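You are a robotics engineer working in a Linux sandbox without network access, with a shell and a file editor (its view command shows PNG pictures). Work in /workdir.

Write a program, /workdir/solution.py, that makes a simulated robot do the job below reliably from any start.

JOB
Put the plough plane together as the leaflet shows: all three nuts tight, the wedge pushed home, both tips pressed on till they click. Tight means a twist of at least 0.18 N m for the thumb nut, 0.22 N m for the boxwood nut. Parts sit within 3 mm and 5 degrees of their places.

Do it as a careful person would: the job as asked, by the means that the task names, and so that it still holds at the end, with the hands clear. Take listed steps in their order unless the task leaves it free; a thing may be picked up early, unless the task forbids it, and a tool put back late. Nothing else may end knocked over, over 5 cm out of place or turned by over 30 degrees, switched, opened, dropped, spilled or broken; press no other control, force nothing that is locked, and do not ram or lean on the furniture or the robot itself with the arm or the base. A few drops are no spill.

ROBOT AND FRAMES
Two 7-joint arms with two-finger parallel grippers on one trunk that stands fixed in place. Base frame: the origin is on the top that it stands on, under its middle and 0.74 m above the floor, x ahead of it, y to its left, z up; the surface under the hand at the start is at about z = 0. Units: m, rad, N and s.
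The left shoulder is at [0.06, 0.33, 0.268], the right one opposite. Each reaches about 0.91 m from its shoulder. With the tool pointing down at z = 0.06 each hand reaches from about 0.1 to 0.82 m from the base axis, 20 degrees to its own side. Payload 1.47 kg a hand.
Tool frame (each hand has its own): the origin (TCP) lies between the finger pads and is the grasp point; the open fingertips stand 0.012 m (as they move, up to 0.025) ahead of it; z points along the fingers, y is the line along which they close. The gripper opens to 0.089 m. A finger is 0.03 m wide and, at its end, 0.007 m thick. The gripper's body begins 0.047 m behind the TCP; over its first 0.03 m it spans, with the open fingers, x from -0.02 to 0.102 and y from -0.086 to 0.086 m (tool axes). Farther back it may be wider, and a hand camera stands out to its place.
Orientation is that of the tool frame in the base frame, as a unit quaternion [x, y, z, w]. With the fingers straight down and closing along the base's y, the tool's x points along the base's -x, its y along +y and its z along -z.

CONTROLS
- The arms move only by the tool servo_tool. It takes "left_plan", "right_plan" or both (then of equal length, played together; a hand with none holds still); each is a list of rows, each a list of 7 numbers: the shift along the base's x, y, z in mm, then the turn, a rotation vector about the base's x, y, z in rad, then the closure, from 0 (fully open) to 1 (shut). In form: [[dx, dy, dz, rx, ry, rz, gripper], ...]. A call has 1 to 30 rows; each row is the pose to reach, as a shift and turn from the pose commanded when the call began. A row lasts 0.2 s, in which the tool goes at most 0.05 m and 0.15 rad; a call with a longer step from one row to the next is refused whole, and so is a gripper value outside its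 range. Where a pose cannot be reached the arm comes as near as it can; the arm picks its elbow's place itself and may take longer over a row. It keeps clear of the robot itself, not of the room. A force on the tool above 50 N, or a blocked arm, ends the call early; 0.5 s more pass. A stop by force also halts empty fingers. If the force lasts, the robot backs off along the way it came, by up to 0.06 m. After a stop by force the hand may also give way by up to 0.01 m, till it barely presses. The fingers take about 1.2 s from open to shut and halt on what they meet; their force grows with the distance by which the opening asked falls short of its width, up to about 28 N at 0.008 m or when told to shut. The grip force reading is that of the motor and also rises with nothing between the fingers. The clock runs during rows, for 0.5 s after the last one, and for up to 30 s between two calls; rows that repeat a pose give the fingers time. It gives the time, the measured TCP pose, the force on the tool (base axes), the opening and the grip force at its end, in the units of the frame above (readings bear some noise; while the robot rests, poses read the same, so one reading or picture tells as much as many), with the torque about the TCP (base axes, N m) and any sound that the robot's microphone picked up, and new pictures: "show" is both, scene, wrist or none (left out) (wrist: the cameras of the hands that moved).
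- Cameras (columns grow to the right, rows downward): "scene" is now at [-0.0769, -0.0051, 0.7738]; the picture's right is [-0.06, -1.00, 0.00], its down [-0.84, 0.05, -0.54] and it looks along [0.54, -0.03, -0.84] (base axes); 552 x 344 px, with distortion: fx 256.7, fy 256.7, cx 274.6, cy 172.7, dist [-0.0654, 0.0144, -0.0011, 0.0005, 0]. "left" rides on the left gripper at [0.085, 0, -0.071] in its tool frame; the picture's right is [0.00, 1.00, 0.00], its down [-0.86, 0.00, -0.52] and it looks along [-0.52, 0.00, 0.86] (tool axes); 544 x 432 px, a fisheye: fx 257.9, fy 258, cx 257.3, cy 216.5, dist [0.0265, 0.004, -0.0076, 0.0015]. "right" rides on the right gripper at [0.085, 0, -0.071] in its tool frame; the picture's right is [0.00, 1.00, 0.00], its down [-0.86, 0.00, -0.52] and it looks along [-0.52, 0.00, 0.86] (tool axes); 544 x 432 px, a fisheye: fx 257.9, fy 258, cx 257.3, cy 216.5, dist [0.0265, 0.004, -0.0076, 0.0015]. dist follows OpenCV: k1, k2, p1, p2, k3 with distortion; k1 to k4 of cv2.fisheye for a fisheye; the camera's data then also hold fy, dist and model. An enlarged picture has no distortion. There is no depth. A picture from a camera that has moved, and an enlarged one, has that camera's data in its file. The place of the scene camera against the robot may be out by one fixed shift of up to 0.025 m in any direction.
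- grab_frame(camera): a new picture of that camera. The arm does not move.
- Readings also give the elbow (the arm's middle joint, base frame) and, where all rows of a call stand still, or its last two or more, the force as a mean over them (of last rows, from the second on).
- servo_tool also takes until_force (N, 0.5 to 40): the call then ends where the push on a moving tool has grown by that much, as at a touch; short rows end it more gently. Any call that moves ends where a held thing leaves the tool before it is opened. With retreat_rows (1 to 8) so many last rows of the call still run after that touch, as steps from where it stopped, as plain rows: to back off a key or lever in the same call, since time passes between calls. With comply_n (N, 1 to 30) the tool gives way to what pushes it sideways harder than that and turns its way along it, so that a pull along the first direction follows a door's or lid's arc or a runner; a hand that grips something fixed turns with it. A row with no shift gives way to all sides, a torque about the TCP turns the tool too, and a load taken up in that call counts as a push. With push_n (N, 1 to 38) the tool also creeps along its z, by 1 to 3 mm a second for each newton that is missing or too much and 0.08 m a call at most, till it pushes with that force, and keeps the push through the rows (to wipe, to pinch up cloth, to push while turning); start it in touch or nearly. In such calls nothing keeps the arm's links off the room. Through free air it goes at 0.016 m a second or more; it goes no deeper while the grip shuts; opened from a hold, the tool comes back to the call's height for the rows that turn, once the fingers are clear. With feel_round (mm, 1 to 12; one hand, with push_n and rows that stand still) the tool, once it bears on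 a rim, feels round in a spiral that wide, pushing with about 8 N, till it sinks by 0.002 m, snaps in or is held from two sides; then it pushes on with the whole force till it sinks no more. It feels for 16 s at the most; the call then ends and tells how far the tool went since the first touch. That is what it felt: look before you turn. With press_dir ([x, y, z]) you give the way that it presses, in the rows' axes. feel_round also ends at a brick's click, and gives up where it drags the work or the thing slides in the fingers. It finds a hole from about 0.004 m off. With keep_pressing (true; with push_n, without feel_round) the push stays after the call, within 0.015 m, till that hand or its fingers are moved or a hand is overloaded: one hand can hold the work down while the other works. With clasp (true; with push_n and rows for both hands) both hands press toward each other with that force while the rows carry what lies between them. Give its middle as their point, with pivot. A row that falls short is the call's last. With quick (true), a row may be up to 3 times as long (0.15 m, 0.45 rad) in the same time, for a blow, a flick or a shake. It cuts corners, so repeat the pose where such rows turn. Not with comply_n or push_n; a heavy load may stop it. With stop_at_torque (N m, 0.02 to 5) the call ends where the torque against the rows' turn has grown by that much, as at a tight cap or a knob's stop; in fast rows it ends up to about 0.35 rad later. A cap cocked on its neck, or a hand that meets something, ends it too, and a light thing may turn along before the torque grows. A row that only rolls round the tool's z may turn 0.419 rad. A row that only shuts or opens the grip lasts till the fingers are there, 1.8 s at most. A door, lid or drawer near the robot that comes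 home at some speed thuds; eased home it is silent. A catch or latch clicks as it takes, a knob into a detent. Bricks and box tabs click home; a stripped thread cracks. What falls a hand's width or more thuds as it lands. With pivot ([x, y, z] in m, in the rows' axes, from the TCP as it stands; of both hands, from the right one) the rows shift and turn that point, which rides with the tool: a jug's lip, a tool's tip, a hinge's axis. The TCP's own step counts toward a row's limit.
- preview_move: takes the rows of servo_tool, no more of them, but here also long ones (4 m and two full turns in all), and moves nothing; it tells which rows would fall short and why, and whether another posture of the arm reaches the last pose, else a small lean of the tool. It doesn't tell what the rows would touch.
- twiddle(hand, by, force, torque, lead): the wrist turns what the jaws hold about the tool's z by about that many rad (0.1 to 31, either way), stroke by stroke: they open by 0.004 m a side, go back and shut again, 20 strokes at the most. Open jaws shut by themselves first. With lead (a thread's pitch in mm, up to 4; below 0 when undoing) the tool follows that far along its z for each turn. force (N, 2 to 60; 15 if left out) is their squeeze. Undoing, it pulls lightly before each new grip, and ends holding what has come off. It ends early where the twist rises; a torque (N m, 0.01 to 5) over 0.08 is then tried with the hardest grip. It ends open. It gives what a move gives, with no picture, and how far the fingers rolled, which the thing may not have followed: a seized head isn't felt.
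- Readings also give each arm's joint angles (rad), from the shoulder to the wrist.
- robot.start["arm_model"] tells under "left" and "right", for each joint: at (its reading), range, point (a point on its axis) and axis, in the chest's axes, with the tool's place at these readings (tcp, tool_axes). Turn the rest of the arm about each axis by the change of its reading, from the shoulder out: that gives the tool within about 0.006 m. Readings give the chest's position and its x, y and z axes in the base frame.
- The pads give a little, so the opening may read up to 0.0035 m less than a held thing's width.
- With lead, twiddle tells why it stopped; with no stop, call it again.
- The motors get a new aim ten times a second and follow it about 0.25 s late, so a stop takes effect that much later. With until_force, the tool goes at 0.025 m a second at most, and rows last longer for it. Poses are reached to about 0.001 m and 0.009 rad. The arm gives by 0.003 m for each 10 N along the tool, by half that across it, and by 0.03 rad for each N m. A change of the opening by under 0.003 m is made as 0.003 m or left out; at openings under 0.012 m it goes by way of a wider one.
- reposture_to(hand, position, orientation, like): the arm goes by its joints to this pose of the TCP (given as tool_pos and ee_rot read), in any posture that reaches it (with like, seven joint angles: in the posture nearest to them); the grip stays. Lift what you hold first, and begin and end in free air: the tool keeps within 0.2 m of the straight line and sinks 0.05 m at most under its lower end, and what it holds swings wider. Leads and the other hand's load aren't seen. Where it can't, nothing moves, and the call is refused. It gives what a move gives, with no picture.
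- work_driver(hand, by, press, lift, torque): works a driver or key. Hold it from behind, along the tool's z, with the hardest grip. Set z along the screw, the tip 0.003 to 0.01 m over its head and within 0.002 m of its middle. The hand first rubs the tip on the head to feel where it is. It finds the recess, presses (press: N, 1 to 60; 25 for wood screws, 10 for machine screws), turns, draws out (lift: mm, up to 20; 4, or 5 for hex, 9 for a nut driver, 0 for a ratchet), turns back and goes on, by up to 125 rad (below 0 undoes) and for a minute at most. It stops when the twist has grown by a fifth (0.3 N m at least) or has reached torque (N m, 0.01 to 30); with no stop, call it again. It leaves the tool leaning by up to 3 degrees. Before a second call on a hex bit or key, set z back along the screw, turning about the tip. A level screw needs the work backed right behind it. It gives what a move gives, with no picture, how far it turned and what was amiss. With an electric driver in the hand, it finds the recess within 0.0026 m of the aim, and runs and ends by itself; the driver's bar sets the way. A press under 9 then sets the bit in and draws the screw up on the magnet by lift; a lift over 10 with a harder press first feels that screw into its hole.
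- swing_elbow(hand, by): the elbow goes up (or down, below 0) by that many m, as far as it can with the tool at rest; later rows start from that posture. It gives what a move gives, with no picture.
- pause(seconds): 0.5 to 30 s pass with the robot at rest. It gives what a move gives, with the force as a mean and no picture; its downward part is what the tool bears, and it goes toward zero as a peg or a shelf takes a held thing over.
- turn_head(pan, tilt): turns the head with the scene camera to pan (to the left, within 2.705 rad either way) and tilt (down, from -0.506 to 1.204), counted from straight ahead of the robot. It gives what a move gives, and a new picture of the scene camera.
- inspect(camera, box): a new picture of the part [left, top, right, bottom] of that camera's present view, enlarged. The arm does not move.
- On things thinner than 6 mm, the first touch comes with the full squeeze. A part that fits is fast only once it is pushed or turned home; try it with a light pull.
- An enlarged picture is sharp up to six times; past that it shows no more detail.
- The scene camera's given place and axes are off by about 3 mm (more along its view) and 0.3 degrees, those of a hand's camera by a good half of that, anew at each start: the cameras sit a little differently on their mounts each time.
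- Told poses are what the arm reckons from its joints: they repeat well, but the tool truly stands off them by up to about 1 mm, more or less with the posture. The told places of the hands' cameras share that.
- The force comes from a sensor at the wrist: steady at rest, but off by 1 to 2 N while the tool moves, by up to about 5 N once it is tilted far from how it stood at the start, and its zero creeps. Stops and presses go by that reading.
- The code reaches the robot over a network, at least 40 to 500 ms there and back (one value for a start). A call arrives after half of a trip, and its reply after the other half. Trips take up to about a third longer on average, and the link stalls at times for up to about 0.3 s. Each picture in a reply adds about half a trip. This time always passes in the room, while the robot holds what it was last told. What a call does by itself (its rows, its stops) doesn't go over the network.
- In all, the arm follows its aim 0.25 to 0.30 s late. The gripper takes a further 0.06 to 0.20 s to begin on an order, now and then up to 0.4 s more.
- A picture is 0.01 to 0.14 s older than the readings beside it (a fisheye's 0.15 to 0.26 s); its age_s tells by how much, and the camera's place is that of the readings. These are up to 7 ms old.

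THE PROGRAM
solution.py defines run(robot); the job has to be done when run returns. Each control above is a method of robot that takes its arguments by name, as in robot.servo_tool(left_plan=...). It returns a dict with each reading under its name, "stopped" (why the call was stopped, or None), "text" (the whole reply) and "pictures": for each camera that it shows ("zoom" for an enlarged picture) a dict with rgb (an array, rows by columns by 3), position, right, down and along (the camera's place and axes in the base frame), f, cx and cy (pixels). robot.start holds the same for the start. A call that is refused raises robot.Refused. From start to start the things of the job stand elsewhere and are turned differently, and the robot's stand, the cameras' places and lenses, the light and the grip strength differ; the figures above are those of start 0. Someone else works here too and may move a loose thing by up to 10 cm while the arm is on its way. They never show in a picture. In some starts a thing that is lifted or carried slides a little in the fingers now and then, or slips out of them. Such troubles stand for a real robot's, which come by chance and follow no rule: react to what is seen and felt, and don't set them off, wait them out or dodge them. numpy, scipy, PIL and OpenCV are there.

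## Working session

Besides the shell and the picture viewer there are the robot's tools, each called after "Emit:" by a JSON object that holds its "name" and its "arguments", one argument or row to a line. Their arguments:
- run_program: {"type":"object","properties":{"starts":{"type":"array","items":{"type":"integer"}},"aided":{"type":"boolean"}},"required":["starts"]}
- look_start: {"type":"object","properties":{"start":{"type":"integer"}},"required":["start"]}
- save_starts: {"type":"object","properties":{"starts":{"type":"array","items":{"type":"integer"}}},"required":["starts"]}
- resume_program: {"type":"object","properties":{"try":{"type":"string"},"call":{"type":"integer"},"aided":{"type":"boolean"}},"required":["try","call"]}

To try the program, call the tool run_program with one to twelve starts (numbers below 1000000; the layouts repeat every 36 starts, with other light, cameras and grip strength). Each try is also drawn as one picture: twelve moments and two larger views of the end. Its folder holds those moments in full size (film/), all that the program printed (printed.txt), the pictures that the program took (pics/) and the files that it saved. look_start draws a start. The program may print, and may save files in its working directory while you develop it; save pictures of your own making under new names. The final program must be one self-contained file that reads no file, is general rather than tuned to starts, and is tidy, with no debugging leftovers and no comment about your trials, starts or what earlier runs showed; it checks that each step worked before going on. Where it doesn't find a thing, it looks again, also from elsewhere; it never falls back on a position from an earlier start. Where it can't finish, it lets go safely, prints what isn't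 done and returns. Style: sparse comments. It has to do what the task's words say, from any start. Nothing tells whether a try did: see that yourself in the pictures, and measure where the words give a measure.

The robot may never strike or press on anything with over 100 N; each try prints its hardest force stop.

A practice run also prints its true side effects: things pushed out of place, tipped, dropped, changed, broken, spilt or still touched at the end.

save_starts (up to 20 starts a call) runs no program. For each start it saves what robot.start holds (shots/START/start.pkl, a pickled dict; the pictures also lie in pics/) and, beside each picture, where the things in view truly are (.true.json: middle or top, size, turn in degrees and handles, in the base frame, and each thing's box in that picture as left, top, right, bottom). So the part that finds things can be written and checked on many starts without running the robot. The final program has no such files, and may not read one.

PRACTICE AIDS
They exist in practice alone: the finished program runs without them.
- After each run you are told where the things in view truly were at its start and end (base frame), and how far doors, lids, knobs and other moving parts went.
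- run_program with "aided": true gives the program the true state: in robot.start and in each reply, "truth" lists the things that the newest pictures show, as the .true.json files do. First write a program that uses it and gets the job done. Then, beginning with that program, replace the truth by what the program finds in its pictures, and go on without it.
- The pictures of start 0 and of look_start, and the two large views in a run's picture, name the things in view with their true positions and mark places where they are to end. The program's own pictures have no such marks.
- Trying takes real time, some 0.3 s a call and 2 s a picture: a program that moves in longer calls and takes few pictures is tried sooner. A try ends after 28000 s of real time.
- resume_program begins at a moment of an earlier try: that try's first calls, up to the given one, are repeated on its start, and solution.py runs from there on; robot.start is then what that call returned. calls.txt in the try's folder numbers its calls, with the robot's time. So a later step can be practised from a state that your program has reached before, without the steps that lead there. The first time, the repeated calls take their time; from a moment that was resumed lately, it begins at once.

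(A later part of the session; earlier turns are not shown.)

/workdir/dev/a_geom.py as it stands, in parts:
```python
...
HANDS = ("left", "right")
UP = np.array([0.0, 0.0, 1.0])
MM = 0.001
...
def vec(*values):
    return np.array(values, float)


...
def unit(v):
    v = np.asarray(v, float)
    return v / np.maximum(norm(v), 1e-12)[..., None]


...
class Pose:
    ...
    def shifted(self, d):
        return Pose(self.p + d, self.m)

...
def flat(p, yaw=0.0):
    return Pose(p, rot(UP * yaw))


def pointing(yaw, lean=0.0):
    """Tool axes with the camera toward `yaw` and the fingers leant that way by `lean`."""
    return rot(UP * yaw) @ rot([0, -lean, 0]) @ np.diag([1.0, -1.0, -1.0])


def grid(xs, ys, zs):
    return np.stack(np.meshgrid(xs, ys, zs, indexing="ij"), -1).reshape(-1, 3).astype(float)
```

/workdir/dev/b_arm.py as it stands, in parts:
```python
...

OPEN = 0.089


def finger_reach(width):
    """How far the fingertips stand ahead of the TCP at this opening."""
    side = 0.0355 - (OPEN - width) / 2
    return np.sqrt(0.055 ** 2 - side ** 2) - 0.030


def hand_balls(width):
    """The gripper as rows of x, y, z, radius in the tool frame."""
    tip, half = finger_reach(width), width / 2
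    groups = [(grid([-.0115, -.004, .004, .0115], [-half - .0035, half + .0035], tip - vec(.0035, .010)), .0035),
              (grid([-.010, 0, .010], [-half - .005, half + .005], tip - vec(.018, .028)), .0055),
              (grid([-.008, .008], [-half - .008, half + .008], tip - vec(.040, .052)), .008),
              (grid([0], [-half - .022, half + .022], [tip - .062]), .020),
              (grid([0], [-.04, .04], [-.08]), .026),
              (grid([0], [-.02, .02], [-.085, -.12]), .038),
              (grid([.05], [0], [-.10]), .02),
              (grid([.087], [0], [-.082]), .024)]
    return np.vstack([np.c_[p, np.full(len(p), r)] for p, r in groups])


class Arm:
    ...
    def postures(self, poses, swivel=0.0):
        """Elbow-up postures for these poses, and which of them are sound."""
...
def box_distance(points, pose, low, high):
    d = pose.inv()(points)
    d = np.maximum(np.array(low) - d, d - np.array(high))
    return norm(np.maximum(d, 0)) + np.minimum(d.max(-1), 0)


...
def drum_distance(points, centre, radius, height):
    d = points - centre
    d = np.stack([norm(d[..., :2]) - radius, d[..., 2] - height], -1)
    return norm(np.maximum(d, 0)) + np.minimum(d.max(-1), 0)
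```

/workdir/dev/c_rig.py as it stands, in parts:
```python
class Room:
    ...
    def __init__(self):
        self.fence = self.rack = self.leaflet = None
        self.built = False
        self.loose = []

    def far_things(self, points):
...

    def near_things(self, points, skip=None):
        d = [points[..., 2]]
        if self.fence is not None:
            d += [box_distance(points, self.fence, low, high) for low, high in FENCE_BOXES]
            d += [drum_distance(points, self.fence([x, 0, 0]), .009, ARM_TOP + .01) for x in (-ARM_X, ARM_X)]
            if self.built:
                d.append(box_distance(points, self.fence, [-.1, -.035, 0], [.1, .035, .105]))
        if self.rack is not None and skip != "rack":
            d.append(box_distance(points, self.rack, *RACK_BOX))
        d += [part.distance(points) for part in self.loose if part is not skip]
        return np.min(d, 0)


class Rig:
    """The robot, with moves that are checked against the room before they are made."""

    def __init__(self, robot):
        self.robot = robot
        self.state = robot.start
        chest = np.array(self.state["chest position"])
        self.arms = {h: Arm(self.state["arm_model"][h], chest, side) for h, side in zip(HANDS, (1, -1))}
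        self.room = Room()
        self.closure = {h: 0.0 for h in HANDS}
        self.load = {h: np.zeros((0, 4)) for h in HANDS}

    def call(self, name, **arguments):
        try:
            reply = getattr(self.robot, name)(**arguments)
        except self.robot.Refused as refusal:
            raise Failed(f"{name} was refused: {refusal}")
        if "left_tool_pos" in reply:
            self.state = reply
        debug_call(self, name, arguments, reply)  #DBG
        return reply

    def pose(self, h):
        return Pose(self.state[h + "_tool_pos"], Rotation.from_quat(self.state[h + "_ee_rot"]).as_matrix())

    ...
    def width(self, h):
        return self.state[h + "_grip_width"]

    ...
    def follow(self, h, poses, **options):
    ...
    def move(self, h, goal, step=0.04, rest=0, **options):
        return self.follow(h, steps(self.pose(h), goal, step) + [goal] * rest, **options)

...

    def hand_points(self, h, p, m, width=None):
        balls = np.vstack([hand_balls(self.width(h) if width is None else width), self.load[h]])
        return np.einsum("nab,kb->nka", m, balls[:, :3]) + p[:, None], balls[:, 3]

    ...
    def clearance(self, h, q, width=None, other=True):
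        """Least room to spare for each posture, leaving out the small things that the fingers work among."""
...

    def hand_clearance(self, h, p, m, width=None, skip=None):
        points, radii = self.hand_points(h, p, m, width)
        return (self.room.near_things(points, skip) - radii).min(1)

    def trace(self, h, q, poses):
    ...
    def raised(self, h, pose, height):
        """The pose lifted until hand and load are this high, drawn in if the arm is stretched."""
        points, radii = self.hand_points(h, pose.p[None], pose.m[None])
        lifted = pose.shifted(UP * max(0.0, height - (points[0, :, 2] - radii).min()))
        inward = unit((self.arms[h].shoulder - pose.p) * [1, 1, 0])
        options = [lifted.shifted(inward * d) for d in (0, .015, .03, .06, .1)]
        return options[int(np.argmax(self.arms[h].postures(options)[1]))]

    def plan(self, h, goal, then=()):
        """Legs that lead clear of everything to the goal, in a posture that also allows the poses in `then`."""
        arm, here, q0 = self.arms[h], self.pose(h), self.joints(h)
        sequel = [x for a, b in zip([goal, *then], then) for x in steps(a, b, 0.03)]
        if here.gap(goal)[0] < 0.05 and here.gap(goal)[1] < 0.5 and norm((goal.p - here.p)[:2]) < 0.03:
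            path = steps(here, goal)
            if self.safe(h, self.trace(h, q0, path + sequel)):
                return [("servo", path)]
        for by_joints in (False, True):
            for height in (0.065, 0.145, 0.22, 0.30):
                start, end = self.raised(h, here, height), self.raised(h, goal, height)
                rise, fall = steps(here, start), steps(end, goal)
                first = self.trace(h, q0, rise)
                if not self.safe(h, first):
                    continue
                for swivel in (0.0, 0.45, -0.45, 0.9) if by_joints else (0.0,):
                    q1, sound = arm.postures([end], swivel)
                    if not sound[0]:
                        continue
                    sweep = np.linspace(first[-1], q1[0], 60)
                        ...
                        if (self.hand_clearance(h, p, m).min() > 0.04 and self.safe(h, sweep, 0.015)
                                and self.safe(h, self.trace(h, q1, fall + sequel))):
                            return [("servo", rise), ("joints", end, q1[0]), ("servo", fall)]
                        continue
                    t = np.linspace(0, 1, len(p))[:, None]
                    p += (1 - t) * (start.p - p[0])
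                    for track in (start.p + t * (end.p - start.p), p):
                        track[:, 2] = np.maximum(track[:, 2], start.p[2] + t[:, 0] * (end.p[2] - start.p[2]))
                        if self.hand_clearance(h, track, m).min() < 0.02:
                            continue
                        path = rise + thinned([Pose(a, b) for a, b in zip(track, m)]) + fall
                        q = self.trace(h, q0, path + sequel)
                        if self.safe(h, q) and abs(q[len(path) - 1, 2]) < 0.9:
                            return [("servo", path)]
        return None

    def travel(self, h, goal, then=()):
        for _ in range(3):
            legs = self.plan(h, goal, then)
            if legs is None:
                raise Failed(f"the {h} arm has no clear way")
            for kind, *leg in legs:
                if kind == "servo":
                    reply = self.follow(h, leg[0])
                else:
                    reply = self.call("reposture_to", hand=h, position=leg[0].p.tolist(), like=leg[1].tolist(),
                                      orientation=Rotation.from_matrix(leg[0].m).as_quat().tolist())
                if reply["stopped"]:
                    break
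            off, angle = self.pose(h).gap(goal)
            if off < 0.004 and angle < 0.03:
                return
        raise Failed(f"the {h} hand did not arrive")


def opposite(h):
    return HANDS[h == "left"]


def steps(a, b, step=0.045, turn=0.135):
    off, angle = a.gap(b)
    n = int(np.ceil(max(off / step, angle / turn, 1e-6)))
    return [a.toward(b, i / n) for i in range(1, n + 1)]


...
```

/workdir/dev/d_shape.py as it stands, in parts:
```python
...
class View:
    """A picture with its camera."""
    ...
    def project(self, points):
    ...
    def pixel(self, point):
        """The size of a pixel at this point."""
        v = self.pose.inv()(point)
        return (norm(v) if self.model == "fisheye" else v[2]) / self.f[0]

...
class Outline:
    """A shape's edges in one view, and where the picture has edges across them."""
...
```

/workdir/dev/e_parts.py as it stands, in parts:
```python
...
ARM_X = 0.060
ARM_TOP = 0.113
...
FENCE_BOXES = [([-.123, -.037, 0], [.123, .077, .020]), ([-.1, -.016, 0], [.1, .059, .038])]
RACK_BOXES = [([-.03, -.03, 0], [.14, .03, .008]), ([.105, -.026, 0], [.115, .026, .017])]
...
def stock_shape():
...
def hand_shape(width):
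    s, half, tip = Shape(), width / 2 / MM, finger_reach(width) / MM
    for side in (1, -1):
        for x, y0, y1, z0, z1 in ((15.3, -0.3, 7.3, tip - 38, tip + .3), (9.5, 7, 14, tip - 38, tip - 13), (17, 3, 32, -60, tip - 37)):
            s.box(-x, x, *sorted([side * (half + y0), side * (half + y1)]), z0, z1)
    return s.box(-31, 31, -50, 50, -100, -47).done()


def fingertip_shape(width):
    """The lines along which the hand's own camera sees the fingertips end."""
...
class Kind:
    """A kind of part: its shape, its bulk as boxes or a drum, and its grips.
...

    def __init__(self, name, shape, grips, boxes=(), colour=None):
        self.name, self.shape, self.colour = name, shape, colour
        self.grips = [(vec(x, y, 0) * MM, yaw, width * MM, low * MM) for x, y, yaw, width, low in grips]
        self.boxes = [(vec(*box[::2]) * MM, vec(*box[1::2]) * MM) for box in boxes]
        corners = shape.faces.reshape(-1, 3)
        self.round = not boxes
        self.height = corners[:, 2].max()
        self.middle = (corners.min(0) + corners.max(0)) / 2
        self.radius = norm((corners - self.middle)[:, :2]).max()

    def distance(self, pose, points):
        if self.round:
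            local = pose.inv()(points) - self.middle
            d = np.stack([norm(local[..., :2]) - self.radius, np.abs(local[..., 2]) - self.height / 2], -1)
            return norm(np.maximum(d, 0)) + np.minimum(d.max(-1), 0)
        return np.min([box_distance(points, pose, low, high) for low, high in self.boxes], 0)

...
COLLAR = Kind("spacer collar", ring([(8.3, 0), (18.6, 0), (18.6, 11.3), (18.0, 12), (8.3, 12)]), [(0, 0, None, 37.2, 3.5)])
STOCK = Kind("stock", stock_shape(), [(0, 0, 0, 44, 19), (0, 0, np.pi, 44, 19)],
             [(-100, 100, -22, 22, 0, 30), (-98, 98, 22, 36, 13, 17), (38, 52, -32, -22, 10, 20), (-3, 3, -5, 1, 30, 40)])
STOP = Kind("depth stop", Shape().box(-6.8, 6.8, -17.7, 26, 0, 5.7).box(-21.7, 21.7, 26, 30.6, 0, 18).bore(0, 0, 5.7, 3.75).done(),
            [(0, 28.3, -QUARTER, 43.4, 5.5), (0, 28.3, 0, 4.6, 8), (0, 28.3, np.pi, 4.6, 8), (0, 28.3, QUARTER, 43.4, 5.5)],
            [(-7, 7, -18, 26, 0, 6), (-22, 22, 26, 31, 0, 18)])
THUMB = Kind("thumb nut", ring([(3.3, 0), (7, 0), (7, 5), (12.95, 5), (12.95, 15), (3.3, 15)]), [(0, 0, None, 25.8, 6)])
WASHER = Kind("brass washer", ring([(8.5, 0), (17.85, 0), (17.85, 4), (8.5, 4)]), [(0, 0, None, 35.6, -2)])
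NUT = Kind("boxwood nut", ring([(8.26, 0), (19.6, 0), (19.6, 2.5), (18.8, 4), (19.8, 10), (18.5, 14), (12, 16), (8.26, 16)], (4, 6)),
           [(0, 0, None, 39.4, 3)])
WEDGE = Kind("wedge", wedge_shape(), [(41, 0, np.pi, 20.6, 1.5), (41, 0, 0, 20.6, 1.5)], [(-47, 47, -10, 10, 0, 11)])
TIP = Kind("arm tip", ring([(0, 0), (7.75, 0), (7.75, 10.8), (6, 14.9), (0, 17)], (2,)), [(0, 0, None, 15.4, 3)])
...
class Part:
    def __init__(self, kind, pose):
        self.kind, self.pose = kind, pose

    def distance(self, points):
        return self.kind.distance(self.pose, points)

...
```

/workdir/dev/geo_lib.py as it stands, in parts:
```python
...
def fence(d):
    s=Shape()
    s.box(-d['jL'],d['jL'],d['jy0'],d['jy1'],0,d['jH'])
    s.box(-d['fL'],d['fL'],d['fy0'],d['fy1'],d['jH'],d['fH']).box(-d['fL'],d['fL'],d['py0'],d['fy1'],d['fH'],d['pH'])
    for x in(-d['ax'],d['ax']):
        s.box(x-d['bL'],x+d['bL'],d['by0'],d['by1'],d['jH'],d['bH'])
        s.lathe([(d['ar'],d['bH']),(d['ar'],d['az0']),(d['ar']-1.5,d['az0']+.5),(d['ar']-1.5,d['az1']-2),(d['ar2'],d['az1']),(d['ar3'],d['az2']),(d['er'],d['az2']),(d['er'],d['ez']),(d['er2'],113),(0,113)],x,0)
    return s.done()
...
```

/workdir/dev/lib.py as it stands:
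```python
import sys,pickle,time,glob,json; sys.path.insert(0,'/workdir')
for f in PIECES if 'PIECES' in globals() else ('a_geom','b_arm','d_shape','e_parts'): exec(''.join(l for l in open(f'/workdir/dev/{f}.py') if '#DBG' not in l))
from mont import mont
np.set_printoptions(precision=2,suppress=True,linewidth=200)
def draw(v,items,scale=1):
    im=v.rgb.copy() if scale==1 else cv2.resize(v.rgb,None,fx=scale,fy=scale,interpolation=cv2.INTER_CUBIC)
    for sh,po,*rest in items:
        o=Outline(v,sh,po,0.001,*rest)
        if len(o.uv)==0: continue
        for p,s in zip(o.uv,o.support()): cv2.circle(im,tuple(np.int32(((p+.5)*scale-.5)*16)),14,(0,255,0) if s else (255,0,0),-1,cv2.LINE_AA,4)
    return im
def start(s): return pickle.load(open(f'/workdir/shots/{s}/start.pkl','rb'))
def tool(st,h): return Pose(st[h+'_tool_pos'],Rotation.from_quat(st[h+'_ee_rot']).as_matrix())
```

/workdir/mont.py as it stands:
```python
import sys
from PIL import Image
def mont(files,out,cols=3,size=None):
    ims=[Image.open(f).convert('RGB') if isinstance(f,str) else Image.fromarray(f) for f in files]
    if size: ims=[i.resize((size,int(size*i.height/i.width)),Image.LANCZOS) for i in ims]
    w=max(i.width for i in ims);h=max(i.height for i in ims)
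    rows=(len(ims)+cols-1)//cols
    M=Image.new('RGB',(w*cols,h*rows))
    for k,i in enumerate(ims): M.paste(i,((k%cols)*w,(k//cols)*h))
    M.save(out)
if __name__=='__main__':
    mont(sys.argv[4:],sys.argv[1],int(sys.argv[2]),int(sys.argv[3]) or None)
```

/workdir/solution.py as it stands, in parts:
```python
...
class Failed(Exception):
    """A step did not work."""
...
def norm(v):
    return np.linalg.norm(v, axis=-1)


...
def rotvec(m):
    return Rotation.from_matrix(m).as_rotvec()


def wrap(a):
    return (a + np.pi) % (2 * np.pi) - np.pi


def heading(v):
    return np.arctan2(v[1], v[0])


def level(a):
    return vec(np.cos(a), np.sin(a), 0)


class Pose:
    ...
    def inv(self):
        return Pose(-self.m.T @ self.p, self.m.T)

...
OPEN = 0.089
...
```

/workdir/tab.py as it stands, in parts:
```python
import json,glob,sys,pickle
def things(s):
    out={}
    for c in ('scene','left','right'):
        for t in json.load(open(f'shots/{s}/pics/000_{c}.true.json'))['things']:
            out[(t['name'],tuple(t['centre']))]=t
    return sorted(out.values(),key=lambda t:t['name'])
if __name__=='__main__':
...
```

```bash
cd /workdir; python3 - <<'E'
s=open('dev/c_rig.py').read()
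s=s.replace('''        self.built = False
        self.loose = []
''','''        self.parts = []
''')
old=s[s.index('    def near_things'):s.index('class Rig:')]
new='''    def near_things(self, points, skip=None, table=True):
        d = [points[..., 2] + (0 if table else 1)]
        if self.fence is not None:
            d += [box_distance(points, self.fence, low, high) for low, high in FENCE_BOXES]
            d += [drum_distance(points, self.fence([x, 0, 0]), .008, ARM_TOP) for x in (-ARM_X, ARM_X)]
        if self.rack is not None:
            d += [box_distance(points, self.rack, low, high) for low, high in RACK_BOXES]
        d += [part.distance(points) for part in self.parts if part is not skip and not part.held]
        return np.min(d, 0)


'''
s=s.replace(old,new)
s=s.replace('''        self.load = {h: np.zeros((0, 4)) for h in HANDS}
''','''        self.load = {h: np.zeros((0, 4)) for h in HANDS}
        self.lens = {name: View(picture) for name, picture in self.state["pictures"].items()}
        self.lens_error = {h: np.zeros(3) for h in HANDS}
''')
s=s.replace("            self.state = reply\n","            self.state = dict(reply)\n").replace("self.state = robot.start\n","self.state = dict(robot.start)\n")
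s=s.replace('''    def hand_clearance(self, h, p, m, width=None, skip=None):
        points, radii = self.hand_points(h, p, m, width)
        return (self.room.near_things(points, skip) - radii).min(1)
''','''    def hand_clearance(self, h, p, m, width=None, skip=None, table=True):
        points, radii = self.hand_points(h, p, m, width)
        return (self.room.near_things(points, skip, table) - radii).min(1)
''')
s=s.replace('''            for height in (0.065, 0.145, 0.22, 0.30):
                start, end = self.raised(h, here, height), self.raised(h, goal, height)
''','''            for heights in ((.05, .05), (.05, .14), (.14, .05), (.14, .14), (.22, .22), (.3, .3)):
                start, end = self.raised(h, here, heights[0]), self.raised(h, goal, heights[1])
''')
s=s.replace("if self.hand_clearance(h, track, m).min() < 0.02:","if self.hand_clearance(h, track, m).min() < 0.012:")
s=s.replace('''    def hand_points(''','''    def view(self, h, picture):
        """A hand camera's picture; its place also tells the tool's place better than the plain reading does."""
        view, tool = View(picture), self.pose(h)
        tool = tool.shifted(view.pose.p - tool(CAMERA.p))
        self.state[h + "_tool_pos"] = tool.p
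        view.pose = view.pose.shifted(tool.m @ self.lens_error[h])
        view.blockers = [(hand_shape(self.width(h)), tool)]
        return view

    def zoom(self, camera, point, size):
        """An enlarged picture that takes in `size` round a point."""
        lens = self.lens[camera]
        if camera in HANDS:
            lens.pose = self.pose(camera) * CAMERA
        frame = vec(*lens.rgb.shape[1::-1])
        half = np.minimum(size / 2 / lens.pixel(point), frame / 2)
        middle = np.clip(lens.project(point), half, frame - half)
        picture = self.call("inspect", camera=camera, box=[int(x) for x in (*(middle - half), *(middle + half))])["pictures"]["zoom"]
        debug_picture(self, camera, picture)  #DBG
        return self.view(camera, picture) if camera in HANDS else View(picture)

    def hand_points(''')
open('dev/c_rig.py','w').write(s)
s=open('dev/b_arm.py').read()
s=s.replace("OPEN = 0.089\n","OPEN = 0.089\nCAMERA = Pose([0.08504, 0, -0.07027], [[0, -0.8559, -0.5172], [1, 0, 0], [0, -0.5172, 0.8559]])\n")
open('dev/b_arm.py','w').write(s)
s=open('dev/e_parts.py').read()
s=s.replace("        self.kind, self.pose = kind, pose\n","        self.kind, self.pose = kind, pose\n        self.held = self.fitted = False\n")
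s=s.replace("STOCK = Kind(\"stock\", stock_shape(), [(0, 0, 0, 44, 19), (0, 0, np.pi, 44, 19)],","STOCK = Kind(\"stock\", stock_shape(), [(0, 0, 0, 44, 19), (0, 0, np.pi, 44, 19)],")
open('dev/e_parts.py','w').write(s)
E
cat > dev/g_plan.py <<'E'


# ---------------------------------------------------------------- choosing grips

SLACK = 0.010
ROUND = np.arange(24) * np.pi / 12
LEANS = (0, 0.15, 0.3, 0.5, 0.7, 0.9, 1.1, -0.25, -0.5)


class Grasp:
    """A hand and its pose in the frame of the part that it takes."""

    def __init__(self, hand, grip, yaw, lean):
        point, _, self.width, low = grip
        m = pointing(yaw, lean)
        edge = -0.015 * np.clip(lean / 0.8, -1, 1)
        height = low + (0.015 - abs(edge)) * abs(np.sin(lean))
        self.hand, self.grip, self.lean = hand, grip, lean
        self.tool = Pose(point + UP * height - m @ [edge, 0, finger_reach(self.width)], m)


def backed(pose, by=0.045):
    """The pose from which a hand comes down to this one."""
    return pose.shifted(unit(UP - pose.m[:, 2]) * by)


def rate(rig, h, poses, width, skip=None):
    """How awkward each pose is for this hand; infinite where it cannot go."""
    cost = np.full(len(poses), np.inf)
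    p, m = np.array([x.p for x in poses]), np.array([x.m for x in poses])
    spare = np.minimum(*(rig.hand_clearance(h, p + unit(UP - m[:, :, 2]) * d, m, width, skip, False) for d in (0, 0.015)))
    for swivel in (0.0, 0.45, -0.45, 0.9):
        todo = np.flatnonzero((spare > 0) & (cost > 0.6 * abs(swivel) + 0.5))
        if len(todo):
            q, sound = rig.arms[h].postures([poses[i] for i in todo], swivel)
            todo, q = todo[sound], q[sound]
        if len(todo):
            room = rig.clearance(h, q, width, other=False)
            price = (0.12 * q[:, 6] ** 2 + 0.6 * abs(swivel) + 20 * np.maximum(0, 0.04 - room)
                     + 2 * np.maximum(0, 0.9 - q[:, 3]) + np.where(room < 0.014, np.inf, 0))
            cost[todo] = np.minimum(cost[todo], price)
    return cost + 300 * np.maximum(0, 0.005 - spare)


def grasps(rig, part, grips, leans, hands=HANDS):
    """The workable grasps on a part, each with its cost."""
    out = []
    for h in hands:
        for rank, grip in enumerate(grips):
            options = [Grasp(h, grip, yaw, lean) for yaw in (ROUND if grip[1] is None else [grip[1]]) for lean in leans]
            costs = rate(rig, h, [part.pose * g.tool for g in options], grip[2] + SLACK, part)
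            out += [(cost + 0.15 * rank + 1.5 * abs(g.lean), g) for cost, g in zip(costs, options) if cost < np.inf]
    return sorted(out, key=lambda pair: pair[0])
E
cat > /tmp/t3.py <<'E'
PIECES=('a_geom','b_arm','d_shape','e_parts','c_rig','g_plan')
exec(open('/workdir/dev/lib.py').read())
exec(open('/workdir/dev/truth.py').read())
from tab import things
for s in range(36):
    class R: start=start(s)
    rig=Rig(R); from_truth(rig.room,things(s)); t=time.time(); line=[]
    for kind in (COLLAR,STOCK,STOP,THUMB,WASHER,NUT,WEDGE,TIP):
        for part in [p for p in rig.room.parts if p.kind is kind]:
            g=grasps(rig,part,kind.grips,LEANS)
            if not g: line.append(f'{kind.name}:NONE{part.pose.p[:2]}')
            else:
                b=g[0]; 
                if b[0]>0.7: line.append(f'{kind.name[-6:]}:{b[1].hand[0]} l{b[1].lean} c{b[0]:.1f}'+('' if any(x.lean==0 for c,x in g) else '*'))
            rig.room.parts.remove(part)
    print(s,'; '.join(line))
E
cat > dev/truth.py <<'E'
def from_truth(room,things):
    names={'spacer collar':COLLAR,'plough stock':STOCK,'depth stop':STOP,'thumb nut':THUMB,'brass washer':WASHER,'boxwood nut':NUT,'wedge':WEDGE,'arm tip':TIP}
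    for t in things:
        yaw=np.radians(t['yaw']); c=vec(*t['centre'])
        if t['name']=='plough fence':
            room.fence=flat([c[0],c[1],0],yaw)*Pose([0,-0.021,0]); room.rack=room.fence*Pose([0.195,-0.07,0])
        elif t['name']=='leaflet': room.leaflet=flat([c[0],c[1],0],yaw)*Pose([0,-0.0965,0])
        elif t['name'] in names:
            k=names[t['name']]; p=flat(c,yaw+np.pi*(k is WEDGE))*Pose(-k.middle)
            if p.p[2]<0.002: p.p[2]=0
            room.parts.append(Part(k,p))
E
time python3 /tmp/t3.py
```

```text
0 wedge:r l-0.25 c0.7*
1 od nut:l l0 c1.3
2 stock:l l0.5 c0.8*; h stop:l l-0.25 c1.2*; od nut:l l-0.5 c0.8*; arm tip:NONE[ 0.27 -0.08]; rm tip:r l0 c1.2
3 h stop:l l-0.25 c0.9*; wedge:l l0.7 c1.2*
4 rm tip:r l0.15 c2.4*
5 rm tip:l l0 c0.9
6 stock:NONE[0.86 0.12]
7 
8 
9 mb nut:l l1.1 c3.1*; wedge:r l0.5 c0.9*
10 collar:r l0 c1.5; od nut:l l1.1 c3.0*; wedge:NONE[ 0.6  -0.14]
11 wedge:NONE[ 0.88 -0.16]
12 
13 wedge:r l0.7 c1.3*
14 h stop:r l-0.25 c1.8*; wedge:NONE[ 0.46 -0.15]
15 collar:r l0.5 c0.8*
16 stock:NONE[0.85 0.03]
17 collar:r l1.1 c2.9*; h stop:l l0.7 c1.5*
18 stock:l l0.7 c1.6*; rm tip:l l0 c0.9
19 
20 collar:r l0.5 c0.8*; wedge:r l0.9 c3.7*
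21 stock:r l0 c0.7; rm tip:r l-0.5 c1.3*
22 collar:r l0.5 c1.0*
23 stock:NONE[0.81 0.01]
24 
25 stock:l l0.9 c1.5*; h stop:r l0.15 c1.7*; wedge:NONE[ 0.65 -0.15]
26 wedge:l l0.7 c1.9*
27 
28 
29 collar:r l0 c1.2; arm tip:NONE[ 0.4  -0.13]
30 wedge:l l1.1 c3.1*
31 collar:l l0.7 c1.1*
32 stock:r l0.5 c0.9*; h stop:l l-0.25 c1.4; arm tip:NONE[ 0.46 -0.12]; rm tip:r l0 c0.9
33 
34 
35 
real	1m14.878s
user	1m14.264s
sys	0m0.628s
```

```bash
cd /workdir; python3 - <<'E'
s=open('dev/b_arm.py').read()
old=s[s.index("    groups = [(grid([-.0115"):s.index("              (grid([-.008, .008]")]
new='''    groups = [(grid([-.012, -.004, .004, .012], [-half - .0035, half + .0035], tip - vec(.003, .010, .019, .03)), .0038),
              (grid([-.0045, .0045], [-half - .009, half + .009], tip - vec(.017, .027)), .0052),
'''
s=s.replace(old,new).replace("(grid([-.008, .008], [-half - .008, half + .008], tip - vec(.040, .052)), .008),","(grid([-.008, .008], [-half - .011, half + .011], tip - vec(.042, .052)), .0095),")
s=s.replace("              (grid([.05], [0], [-.10]), .02),","              (grid([-.045, .05], [0], [-.095]), .022),")
open('dev/b_arm.py','w').write(s)
s=open('dev/e_parts.py').read()
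s=s.replace("def __init__(self, name, shape, grips, boxes=(), colour=None):","def __init__(self, name, shape, grips, boxes=(), rough=(), colour=None):")
s=s.replace("        self.grips = [(vec(x, y, 0) * MM, yaw, width * MM, low * MM) for x, y, yaw, width, low in grips]\n",
"        self.grips, self.rough = ([(vec(x, y, 0) * MM, yaw, width * MM, low * MM) for x, y, yaw, width, low in rows]\n                                  for rows in (grips, rough))\n")
s=s.replace("(-3, 3, -5, 1, 30, 40)])","(-3, 3, -5, 1, 30, 40)],\n             [(0, -2, None, 6, 31.5)])")
s=s.replace("[(-47, 47, -10, 10, 0, 11)])","[(-47, -10, -7, 7, 0, 11), (-10, 47, -10, 10, 0, 11)],\n             [(x, 0, side + skew, width + 36 * abs(skew), 1.5) for skew in (0, .45, -.45) for x, width in ((0, 16), (-30, 12)) for side in (0, np.pi)])")
open('dev/e_parts.py','w').write(s)
s=open('dev/g_plan.py').read()
s=s.replace("SLACK = 0.010","SLACK = 0.008")
s=s.replace("def __init__(self, hand, grip, yaw, lean):","def __init__(self, hand, grip, yaw, lean, edge=0.0):")
s=s.replace("        edge = -0.015 * np.clip(lean / 0.8, -1, 1)\n","        self.hand, self.grip, self.lean, self.askew = hand, grip, lean, abs(lean) + 50 * abs(edge)\n        edge -= 0.015 * np.clip(lean / 0.8, -1, 1)\n").replace("        self.hand, self.grip, self.lean = hand, grip, lean\n","")
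s=s.replace("LEANS = (0, 0.15, 0.3, 0.5, 0.7, 0.9, 1.1, -0.25, -0.5)","STANCES = [(lean, 0) for lean in (0, .15, .3, .5, .7, .9, 1.1, -.25, -.5)] + [(0, edge) for edge in (.006, -.006, .011, -.011)]")
s=s.replace("def grasps(rig, part, grips, leans, hands=HANDS):","def grasps(rig, part, grips, stances, hands=HANDS):").replace("[Grasp(h, grip, yaw, lean) for yaw in (ROUND if grip[1] is None else [grip[1]]) for lean in leans]","[Grasp(h, grip, yaw, *stance) for yaw in (ROUND if grip[1] is None else [grip[1]]) for stance in stances]").replace("1.5 * abs(g.lean)","1.5 * g.askew")
open('dev/g_plan.py','w').write(s)
s=open('/tmp/t3.py').read().replace("kind.grips,LEANS","kind.grips+kind.rough,STANCES").replace("l{b[1].lean} c","l{b[1].lean} a{b[1].askew:.1f} g{[id(x) for x in kind.grips+kind.rough].index(id(b[1].grip))} c").replace("b[0]>0.7","b[0]>1.3")
open('/tmp/t3.py','w').write(s)
E
time python3 /tmp/t3.py | grep -v '^[0-9]* $'
```

```text
9 thumb nut:NONE[ 0.05 -0.06]
10 od nut:l l1.1 a1.1 g0 c3.0*; wedge:r l0 a0.3 g5 c1.4
11 wedge:r l0.7 a0.7 g10 c2.7*
14 h stop:l l0 a0.5 g0 c1.5
16 stock:l l0.7 a0.7 g2 c1.4*
17 collar:r l1.1 a1.1 g0 c2.9*; h stop:l l0.7 a0.7 g3 c1.5*
21 rm tip:r l-0.5 a0.5 g0 c1.5*
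25 stock:l l0.9 a0.9 g0 c1.5*; h stop:l l-0.25 a0.2 g2 c1.8*
29 collar:r l0 a0.3 g0 c1.8
30 wedge:l l-0.25 a0.2 g5 c1.4
32 rm tip:l l0 a0.5 g0 c1.9
real	2m14.171s
user	2m12.770s
sys	0m1.452s
```

```bash
cd /workdir; cat > dev/h_job.py <<'E'


# ---------------------------------------------------------------- the job

WEDGE_WAY = level(np.radians(130.4))


class Seat:
    """Where a part belongs in the fence's frame, and from where it gets there."""

    def __init__(self, kind, place, top, how, yaw=0.0, way=UP, on_stock=False):
        self.kind, self.pose, self.how, self.way, self.on_stock = kind, flat(place, yaw), how, way, on_stock
        self.depth = top - self.pose.p @ way
        self.part = None


class Job:
    def __init__(self, robot):
        self.rig = Rig(robot)
        self.room = self.rig.room
        self.parked = set()
        self.calibrated = set()
        self.grasp = self.carried = None
        arms = (-ARM_X, ARM_X)
        wedge = vec(-0.0085, 0.020, STOCK_SEAT + 0.0095) - 0.047 * WEDGE_WAY
        self.seats = [*(Seat(COLLAR, [x, 0, COLLAR_SEAT], ARM_TOP, self.slide_on) for x in arms),
                      Seat(STOCK, [0, -0.002, STOCK_SEAT], ARM_TOP, self.slide_on),
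                      Seat(STOP, [0, -0.004, STOCK_TOP - 0.003], STOCK_TOP + 0.010, self.slide_on, on_stock=True),
                      Seat(THUMB, [0, -0.004, STOCK_TOP + 0.0027], STOCK_TOP + 0.010, self.screw_on, on_stock=True),
                      *(Seat(WASHER, [x, 0, STOCK_TOP], ARM_TOP, self.slide_on) for x in arms),
                      *(Seat(NUT, [x, 0, STOCK_TOP + 0.004], ARM_TOP, self.screw_on) for x in arms),
                      Seat(WEDGE, wedge, 0.062 - wedge @ WEDGE_WAY, self.push_in, heading(-WEDGE_WAY), -WEDGE_WAY, True),
                      *(Seat(TIP, [x, 0, TIP_SEAT], ARM_TOP, self.press_on) for x in arms)]

    # ------------------------------------------------------------ hands

    def park(self, h):
        if h in self.parked:
            return
        rig, arm = self.rig, self.rig.arms[h]
        bearings = arm.side * vec(0.6, 0.3, 0, 0.9, -0.25, 1.3, 1.7)
        spots = [Pose(arm.shoulder + reach * level(b) + 0.09 * UP, pointing(b)) for reach in (0.36, 0.3) for b in bearings]
        costs = rate(rig, h, spots, OPEN) + 0.08 * np.arange(len(spots))
        self.go(h, [(spots[i], ()) for i in np.argsort(costs) if costs[i] < np.inf])
        self.parked.add(h)

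    def go(self, h, options):
        """Travel to the first goal to which there is a clear way, and tell which it was."""
        for i, (goal, then) in enumerate(options[:8]):
            legs = self.rig.plan(h, goal, then)
            if legs:
                self.rig.travel(h, goal, then, legs)
                return i
        raise Failed(f"the {h} arm has no clear way")

    def use(self, h):
        self.park(opposite(h))
        self.parked.discard(h)

    def calibrate(self, h):
        """Find how the hand's camera truly sits, from where it sees the open fingertips."""
        rig = self.rig
        if h in self.calibrated:
            return
        rig.grip(h, OPEN)
        rig.lens_error[h] = np.zeros(3)
        views = [rig.zoom(h, rig.pose(h)([0, y, 0.003]), 0.06) for y in (-0.047, 0.047)]
        tool = rig.pose(h)
        for view in views:
            view.blockers = []
        seen, support = fit(views, fingertip_shape(rig.width(h)), tool, 0.006, rise=0.002, axes=tool.m @ CAMERA.m)
        log('calib', h, -tool.inv()(seen.p) / MM, support)  #DBG
        if support > 0.8:
            rig.lens_error[h] = -tool.inv()(seen.p)
            self.calibrated.add(h)

    # ------------------------------------------------------------ taking a part

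    def around(self, part=None):
        """The shapes that may hide something."""
        things = [(p.kind.shape, p.pose) for p in self.room.parts if p is not part]
        return things + [(FENCE, self.room.fence), (RACK, self.room.rack)]

    def close_look(self, h, part, reach=0.008):
        kind = part.kind
        view = self.rig.zoom(h, part.middle, 2 * kind.radius + 2 * reach + 0.016)
        others = [t for t in self.around(part) if norm(t[1].p - part.middle) < 0.18]
        pose, support = fit([view], kind.shape, part.pose, reach, 0 if kind.round else 0.12, others=others)
        log('look', kind.name, (pose.p - part.pose.p) / MM, np.degrees(wrap(pose.yaw - part.pose.yaw)), support)  #DBG
        overlay(view, 'look', [(kind.shape, pose, others)])  #DBG
        if support < 0.4:
            raise Failed(f"the {kind.name} is not where it was")
        part.pose = pose

    def seatings(self, grasp, seat):
        """The tool's poses with the part on its seat, least awkward first, and their costs."""
        yaws = ROUND if seat.kind.round else [0]
        poses = [self.room.fence * seat.pose * flat([0, 0, 0], yaw) * grasp.tool for yaw in yaws]
        raised = [x.shifted(self.room.fence.m @ seat.way * 0.012) for x in poses]
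        costs = rate(self.rig, grasp.hand, raised, grasp.width + SLACK)
        return [(costs[i], poses[i]) for i in np.argsort(costs) if costs[i] < np.inf]

    def direct_grasps(self, part, seat):
        """Grasps from which the part can go straight to its seat."""
        stances = STANCES[:1] if seat.how == self.screw_on else [s for s in STANCES if abs(s[0]) <= 0.3]
        out, known = [], {}
        for cost, g in grasps(self.rig, part, part.kind.grips, stances)[:40]:
            key = g.hand, id(g.grip), g.lean, g.askew
            if key not in known:
                known[key] = min([c for c, _ in self.seatings(g, seat)], default=np.inf)
            out.append((cost + known[key] + 0.15 * (g.hand in self.parked), g))
        return [pair for pair in sorted(out, key=lambda pair: pair[0]) if pair[0] < np.inf]

    def take(self, part, options):
        rig, h = self.rig, options[0].hand
        options = [g for g in options if g.hand == h]
        self.use(h)
        grasp = options[self.go(h, [(backed(part.pose * g.tool), [part.pose * g.tool]) for g in options])]
        self.calibrate(h)
        if abs(rig.width(h) - grasp.width - SLACK) > 0.002:
            rig.grip(h, grasp.width + SLACK)
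        self.close_look(h, part)
        goal = part.pose * grasp.tool
        reply = rig.follow(h, steps(rig.pose(h), backed(goal, 0.03)) + steps(backed(goal, 0.03), goal, 0.006), until_force=6)
        if reply["stopped"]:
            raise Failed(f"the fingers met something beside the {part.kind.name}")
        rig.grip(h, 0)
        if not self.holds(grasp):
            raise Failed(f"the fingers did not catch the {part.kind.name}")
        self.hold(part, grasp)

    def holds(self, grasp):
        return grasp.width * 0.6 - 0.003 < self.rig.width(grasp.hand) < grasp.width + 0.003

    def hold(self, part, grasp):
        self.carried, self.grasp, part.held = part, grasp, True
        balls = part.kind.balls()
        self.rig.load[grasp.hand] = np.c_[grasp.tool.inv()(balls[:, :3]), balls[:, 3]]

    def let_go(self, slack=SLACK):
        rig, h, part = self.rig, self.grasp.hand, self.carried
        part.pose, part.held = rig.pose(h) * self.grasp.tool.inv(), False
        rig.load[h], self.carried = np.zeros((0, 4)), None
        rig.grip(h, self.grasp.width + slack)

    def fetch(self, part, seat):
        """Move a part that lies awkwardly to a free spot from which it can be taken well."""
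        kind, rig = part.kind, self.rig
        options = [g for _, g in grasps(rig, part, kind.grips + kind.rough, STANCES)]
        if not options:
            raise Failed(f"no hand can get at the {kind.name}")
        origin = part.pose
        self.take(part, options)
        h, grasp = self.grasp.hand, self.grasp
        spots = self.room.fence(grid(np.arange(-.3, .31, .03), np.arange(-.24, .16, .03), [0]))
        spots = spots[(self.room.near_things(spots + 0.005 * UP, table=False) > kind.radius + 0.03)
                      & (self.room.far_things(spots + 0.01 * UP) > kind.radius + 0.06)]
        spots = spots[np.argsort(norm(spots - origin.p) + 1.5 * np.abs(norm(spots - rig.arms[h].shoulder) - 0.56))]
        for spot in spots[:12]:
            places = [flat(spot, origin.yaw + turn) for turn in (0, .5, -.5, 1, -1, 1.5, -1.5)]
            costs = rate(rig, h, [x * grasp.tool for x in places], grasp.width + SLACK) + 0.05 * np.arange(len(places))
            for i in np.argsort(costs)[:3]:
                if costs[i] < 2 and min([c for c, _ in self.direct_grasps(Part(kind, places[i]), seat)], default=9) < 1.2:
                    goal = places[i] * grasp.tool
                    if rig.plan(h, goal.shifted(0.02 * UP), [goal]):
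                        rig.travel(h, goal.shifted(0.02 * UP), [goal])
                        rig.move(h, goal.shifted(0.0005 * UP), 0.003, until_force=4)
                        self.let_go()
                        part.pose = places[i]
                        rig.move(h, backed(goal))
                        return
        raise Failed(f"there is no free spot for the {kind.name}")

    # ------------------------------------------------------------ putting it on

    def bring(self, seat):
        """Carry the part in front of its seat, and return the tool's pose for the seat as the camera finds it."""
        rig, h, part = self.rig, self.grasp.hand, self.carried
        way = self.room.fence.m @ seat.way
        hover = way * (seat.depth + 0.024)
        self.go(h, [(x.shifted(hover), [x]) for _, x in self.seatings(self.grasp, seat)])
        part.pose = rig.pose(h) * self.grasp.tool.inv()
        entry = self.room.fence(seat.pose.p) + way * seat.depth
        view = rig.zoom(h, (entry + part.middle) / 2, min(0.17, 2 * part.kind.radius + 0.055))
        tool = rig.pose(h)
        held, support = fit([view], part.kind.shape, tool * self.grasp.tool.inv(), 0.004, 0 if part.kind.round else 0.05, rise=0.0003)
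        free, _ = fit([view], part.kind.shape, held, 0.001, rise=0.003, rock=0.03)  #DBG
        log('held', tool.m.T @ (held.p - (tool * self.grasp.tool.inv()).p) / MM, np.degrees(wrap(held.yaw - part.pose.yaw)), support,  #DBG
            'free', tool.m.T @ (free.p - held.p) / MM, np.degrees(tool.m.T @ rotvec(free.m @ held.m.T)))  #DBG
        part.pose = held
        self.grasp.tool = held.inv() * tool
        others = self.around()
        if seat.on_stock:
            stock = self.seats[2].part
            others = self.around(stock)
            base, sure = fit([view], STOCK.shape, stock.pose, 0.002, 0.01, others=others)
            place, shape = base * self.seats[2].pose.inv() * seat.pose, STOCK.shape
        else:
            x = seat.pose.p[0] or ARM_X * np.sign(self.room.fence.m[:, 0] @ tool.m[:, 0])
            others = others[:-2]
            base, sure = fit([view], POST_SHAPE, self.room.fence * Pose([x, 0, 0]), 0.004, others=others)
            place, shape = base * Pose([-x, 0, 0]) * seat.pose, POST_SHAPE
        log('target', (place.p - self.room.fence(seat.pose.p)) / MM, sure)  #DBG
        overlay(view, 'bring', [(part.kind.shape, held), (shape, base, others)])  #DBG
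        if part.kind.round:
            place = flat(place.p, held.yaw)
        return place * self.grasp.tool

    def slide_on(self, seat):
        rig, h = self.rig, self.grasp.hand
        goal = self.bring(seat)
        lifts = np.arange(0, 0.02, 0.0005)
        spare = rig.hand_clearance(h, goal.p + lifts[:, None] * UP, np.tile(goal.m, (len(lifts), 1, 1)), self.grasp.width + SLACK)
        lift = lifts[np.argmax(spare > 0.001)]
        log('lift', lift)  #DBG
        top = goal.shifted(UP * (seat.depth + 0.008))
        rig.follow(h, steps(rig.pose(h), top, 0.01) + steps(top, goal.shifted(UP * (lift - 0.002)), 0.003), until_force=6)
        log('short by', (rig.pose(h).p - goal.p) / MM)  #DBG
        self.let_go()
        rig.move(h, top)

    def screw_on(self, seat):
        raise Failed("screw")

    def push_in(self, seat):
        raise Failed("push")

    def press_on(self, seat):
        raise Failed("press")

    def fit_part(self, seat):
        part = min((p for p in self.room.parts if p.kind is seat.kind and not p.fitted), key=lambda p: norm(p.pose.p - self.room.fence.p))
        options = self.direct_grasps(part, seat)
        log('== fit', seat.kind.name, part.pose.p, [(round(c, 2), g.hand, g.lean) for c, g in options[:2]])  #DBG
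        if not options or options[0][0] > 2.5:
            self.fetch(part, seat)
            options = self.direct_grasps(part, seat)
        self.take(part, [g for _, g in options])
        seat.how(seat)
        part.pose, part.fitted, seat.part = self.room.fence * seat.pose, True, part
        self.close_look(self.grasp.hand, part, 0.003)

    def run(self):
        from_truth(self.room, self.rig.state["truth"])  #DBG
        for i, seat in enumerate(self.seats):
            if checkpoint(self, i):  #DBG
                continue  #DBG
            self.fit_part(seat)


def run(robot):
    Job(robot).run()
E
python3 - <<'E'
s=open('/workdir/dev/c_rig.py').read()
s=s.replace('''    def travel(self, h, goal, then=()):
        for _ in range(3):
            legs = self.plan(h, goal, then)
''','''    def travel(self, h, goal, then=(), legs=None):
        for attempt in range(3):
            legs = legs if legs and not attempt else self.plan(h, goal, then)
''')
open('/workdir/dev/c_rig.py','w').write(s)
E
cat > dev/dbg.py <<'E'

import pickle as _pk, time as _tm, os as _os, json as _js
from PIL import Image as _Im
np.set_printoptions(precision=2, suppress=True, linewidth=200, floatmode='fixed')
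_LOG=open('log.txt','w')
_N=[0]; _T0=_tm.time()
def log(*a):
    print(*[round(x,2) if isinstance(x,float) else x for x in a],file=_LOG); _LOG.flush()
_SKIP=('left_','right_','chest','head pan','time_s','left joints allow','right joints allow')
def debug_call(rig,name,args,reply):
    _N[0]+=1
    if name=='inspect': return
    h=args.get('hand') or args.get('camera') or ('left' if 'left_plan' in args else 'right')
    a={k:(len(v) if k.endswith('plan') else np.round(v,3).tolist() if isinstance(v,list) else v) for k,v in args.items() if k not in('hand','orientation','position')}
    extra=[l for l in reply['text'].split('\n') if not l.startswith(_SKIP)]
    s=''
    if h in HANDS and h+'_tool_pos' in reply:
        s=f"p{reply[h+'_tool_pos']} F{reply[h+'_force']} T{reply[h+'_ft_torque']} w{reply[h+'_grip_width']} g{reply[h+'_finger_force']}"
    log(f"  #{_N[0]} t{reply.get('time_s')} r{_tm.time()-_T0:.0f} {name[:5]} {' '.join(f'{k}={v}' for k,v in a.items())} {s}".replace(', ',','),*extra)
def keep(name,obj):
    _pk.dump(obj,open(name+'.pkl','wb'))
def show(name,rgb):
    _Im.fromarray(rgb).save(name+'.png')
def debug_picture(rig,camera,picture):
    d=dict(picture); d['camera']=camera
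    if camera in HANDS:
        x=rig.pose(camera); d['tool']=(x.p,x.m,rig.width(camera)); d['lens_error']=rig.lens_error[camera]
    r=rig.room; d['parts']=[(p.kind.name,p.pose.p,p.pose.m,p.held,p.fitted) for p in r.parts]
    d['room']=[None if x is None else (x.p,x.m) for x in (r.fence,r.rack,r.leaflet)]
    d['rgb']=cv2.imencode('.png',d['rgb'])[1]
    keep(f'v{_N[0]:03d}',d)
def overlay(v,name,items):
    im=v.rgb.copy()
    for sh,po,*rest in items:
        o=Outline(v,sh,po,0.001,*rest)
        if len(o.uv)==0: continue
        for p,s in zip(o.uv,o.support()): cv2.circle(im,tuple(np.int32(p*16)),14,(0,255,0) if s else (255,0,0),-1,cv2.LINE_AA,4)
    _Im.fromarray(im).save(f'o{_N[0]:03d}_{name}.jpg',quality=90)
_RES=[None]
def checkpoint(job,i):
    rig,room=job.rig,job.room; K={k.name:k for k in (COLLAR,STOCK,STOP,THUMB,WASHER,NUT,WEDGE,TIP)}
    if RESUME and _RES[0] is None:
        d=_pk.load(open(RESUME,'rb')); _RES[0]=d['i']; _N[0]=d['n']
        room.parts=[]
        for n,p,m,f in d['parts']: room.parts.append(Part(K[n],Pose(p,m))); room.parts[-1].fitted=f
        room.fence,room.rack,room.leaflet=[Pose(*x) for x in d['room']]
        for s,k in zip(job.seats,d['seats']): s.part=None if k is None else room.parts[k]
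        job.parked,job.calibrated,rig.lens_error,rig.closure=d['misc']
    if _RES[0] is not None and i<_RES[0]: return True
    keep(f'ck{i}',dict(i=i,n=_N[0],parts=[(p.kind.name,p.pose.p,p.pose.m,p.fitted) for p in room.parts],room=[(x.p,x.m) for x in (room.fence,room.rack,room.leaflet)],
        seats=[None if s.part is None else room.parts.index(s.part) for s in job.seats],misc=(job.parked,job.calibrated,rig.lens_error,rig.closure)))
    log('checkpoint',i,'after call',_N[0])
    if STOP_AT is not None and i>=STOP_AT: return True
    return False
E
cat > build.py <<'E'
"""python3 build.py [final] [resume=path] [stop=i]"""
import sys,os,re
a=dict(x.split('=') if '=' in x else (x,1) for x in sys.argv[1:])
P=[p for p in('a_geom','b_arm','d_shape','e_parts','c_rig','f_find','g_plan','h_job') if os.path.exists(f'dev/{p}.py')]
src=''.join(open(f'dev/{p}.py').read() for p in P)
if 'final' in a:
    src=''.join(l for l in src.splitlines(True) if '#DBG' not in l)
else:
    src+=f"\nRESUME={os.path.abspath(a['resume']) if 'resume' in a else None!r}\nSTOP_AT={a.get('stop')}\nAIDED={'aided' in a}\n"+open('dev/dbg.py').read()+open('dev/truth.py').read()
    if 'resume' in a:
        import pickle; print('resume at call',pickle.load(open(a['resume'],'rb'))['n'])
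    if 'extra' in a: src+=open(a['extra']).read()
compile(src,'solution.py','exec'); open('solution.py','w').write(src)
E
python3 build.py stop=4; python3 -c "
from tab import things
for s in (33,7,19): print(s,[(t['name'][-6:],t['centre'][:2]) for t in things(s)])"
```

```text
33 [('rm tip', [0.569, -0.022]), ('rm tip', [0.515, -0.112]), ('od nut', [0.346, 0.071]), ('od nut', [0.536, 0.16]), ('washer', [0.695, -0.035]), ('washer', [0.75, -0.035]), ('h stop', [0.785, 0.079]), ('eaflet', [0.595, 0.354]), (' fence', [0.5, 0.056]), (' stock', [0.248, -0.093]), ('collar', [0.407, -0.052]), ('collar', [0.153, 0.172]), ('mb nut', [0.626, 0.165]), ('wedge', [0.316, 0.2])]
7 [('rm tip', [0.265, -0.08]), ('rm tip', [0.361, -0.206]), ('od nut', [0.324, 0.06]), ('od nut', [0.229, -0.154]), ('washer', [0.255, 0.035]), ('washer', [0.2, 0.035]), ('h stop', [0.2, -0.095]), ('eaflet', [0.39, -0.372]), (' fence', [0.45, -0.056]), (' stock', [0.738, 0.075]), ('collar', [0.613, -0.043]), ('collar', [0.575, -0.158]), ('mb nut', [0.177, -0.234]), ('wedge', [0.491, 0.099])]
19 [('rm tip', [0.272, -0.093]), ('rm tip', [0.457, -0.145]), ('od nut', [0.363, -0.195]), ('od nut', [0.377, 0.048]), ('washer', [0.305, 0.035]), ('washer', [0.25, 0.035]), ('h stop', [0.149, 0.118]), ('eaflet', [0.459, -0.373]), (' fence', [0.5, -0.056]), (' stock', [0.724, 0.016]), ('collar', [0.596, -0.186]), ('collar', [0.448, 0.1]), ('mb nut', [0.263, -0.162]), ('wedge', [0.701, -0.189])]
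```

Emit:
{"name": "run_program", "arguments": {
  "starts": [19],
  "aided": true
}}

```text
start 19: the program crashed; ended at 25 s after 12 calls; force stops 0; side effects: pp collar1 is still touched; picture: runs/012_start19/film.png
truly, at the start (base frame, m): plough stock middle [0.724, 0.016, 0.02], turned 119.0 degrees; wedge middle [0.701, -0.189, 0.006], turned -59.0 degrees; depth stop middle [0.149, 0.118, 0.009], turned 153.0 degrees; spacer collar middle [0.596, -0.186, 0.006], turned -88.0 degrees; brass washer middle [0.305, 0.035, 0.019], turned -180.0 degrees; spacer collar middle [0.448, 0.1, 0.006], turned 91.0 degrees; brass washer middle [0.25, 0.035, 0.019], turned 180.0 degrees; thumb nut middle [0.263, -0.162, 0.008], turned 12.0 degrees; boxwood nut middle [0.363, -0.195, 0.008], turned 126.0 degrees; arm tip middle [0.272, -0.093, 0.009], turned -116.0 degrees; boxwood nut middle [0.377, 0.048, 0.008], turned 18.0 degrees; arm tip middle [0.457, -0.145, 0.009], turned -22.0 degrees; leaflet middle [0.459, -0.373, 0.133], turned 180.0 degrees; plough fence middle [0.5, -0.056, 0.061], turned 180.0 degrees
truly, at the end (base frame, m): plough stock middle [0.724, 0.016, 0.02], turned 119.0 degrees; wedge middle [0.701, -0.189, 0.006], turned -59.0 degrees; depth stop middle [0.149, 0.118, 0.009], turned 153.0 degrees; spacer collar middle [0.596, -0.186, 0.006], turned -88.0 degrees; brass washer middle [0.305, 0.035, 0.019], turned -180.0 degrees; spacer collar middle [0.448, 0.1, 0.006], turned 91.0 degrees; brass washer middle [0.25, 0.035, 0.019], turned 180.0 degrees; thumb nut middle [0.263, -0.162, 0.008], turned 12.0 degrees; boxwood nut middle [0.363, -0.195, 0.008], turned 126.0 degrees; arm tip middle [0.272,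 -0.093, 0.009], turned -116.0 degrees; boxwood nut middle [0.377, 0.048, 0.008], turned 18.0 degrees; arm tip middle [0.457, -0.145, 0.009], turned -22.0 degrees; plough fence middle [0.5, -0.056, 0.061], turned 180.0 degrees
Traceback (most recent call last):
  File "solution.py", line 1141, in run
    Job(robot).run()
    ~~~~~~~~~~~~~~^^
  File "solution.py", line 1137, in run
    self.fit_part(seat)
    ~~~~~~~~~~~~~^^^^^^
  File "solution.py", line 1128, in fit_part
    seat.how(seat)
    ~~~~~~~~^^^^^^
  File "solution.py", line 1100, in slide_on
    goal = self.bring(seat)
  File "solution.py", line 1070, in bring
    self.go(h, [(x.shifted(hover), [x]) for _, x in self.seatings(self.grasp, seat)])
    ~~~~~~~^^^^^^^^^^^^^^^^^^^^^^^^^^^^^^^^^^^^^^^^^^^^^^^^^^^^^^^^^^^^^^^^^^^^^^^^^^
  File "solution.py", line 943, in go
    raise Failed(f"the {h} arm has no clear way")
<run_path>.Failed: the right arm has no clear way
```

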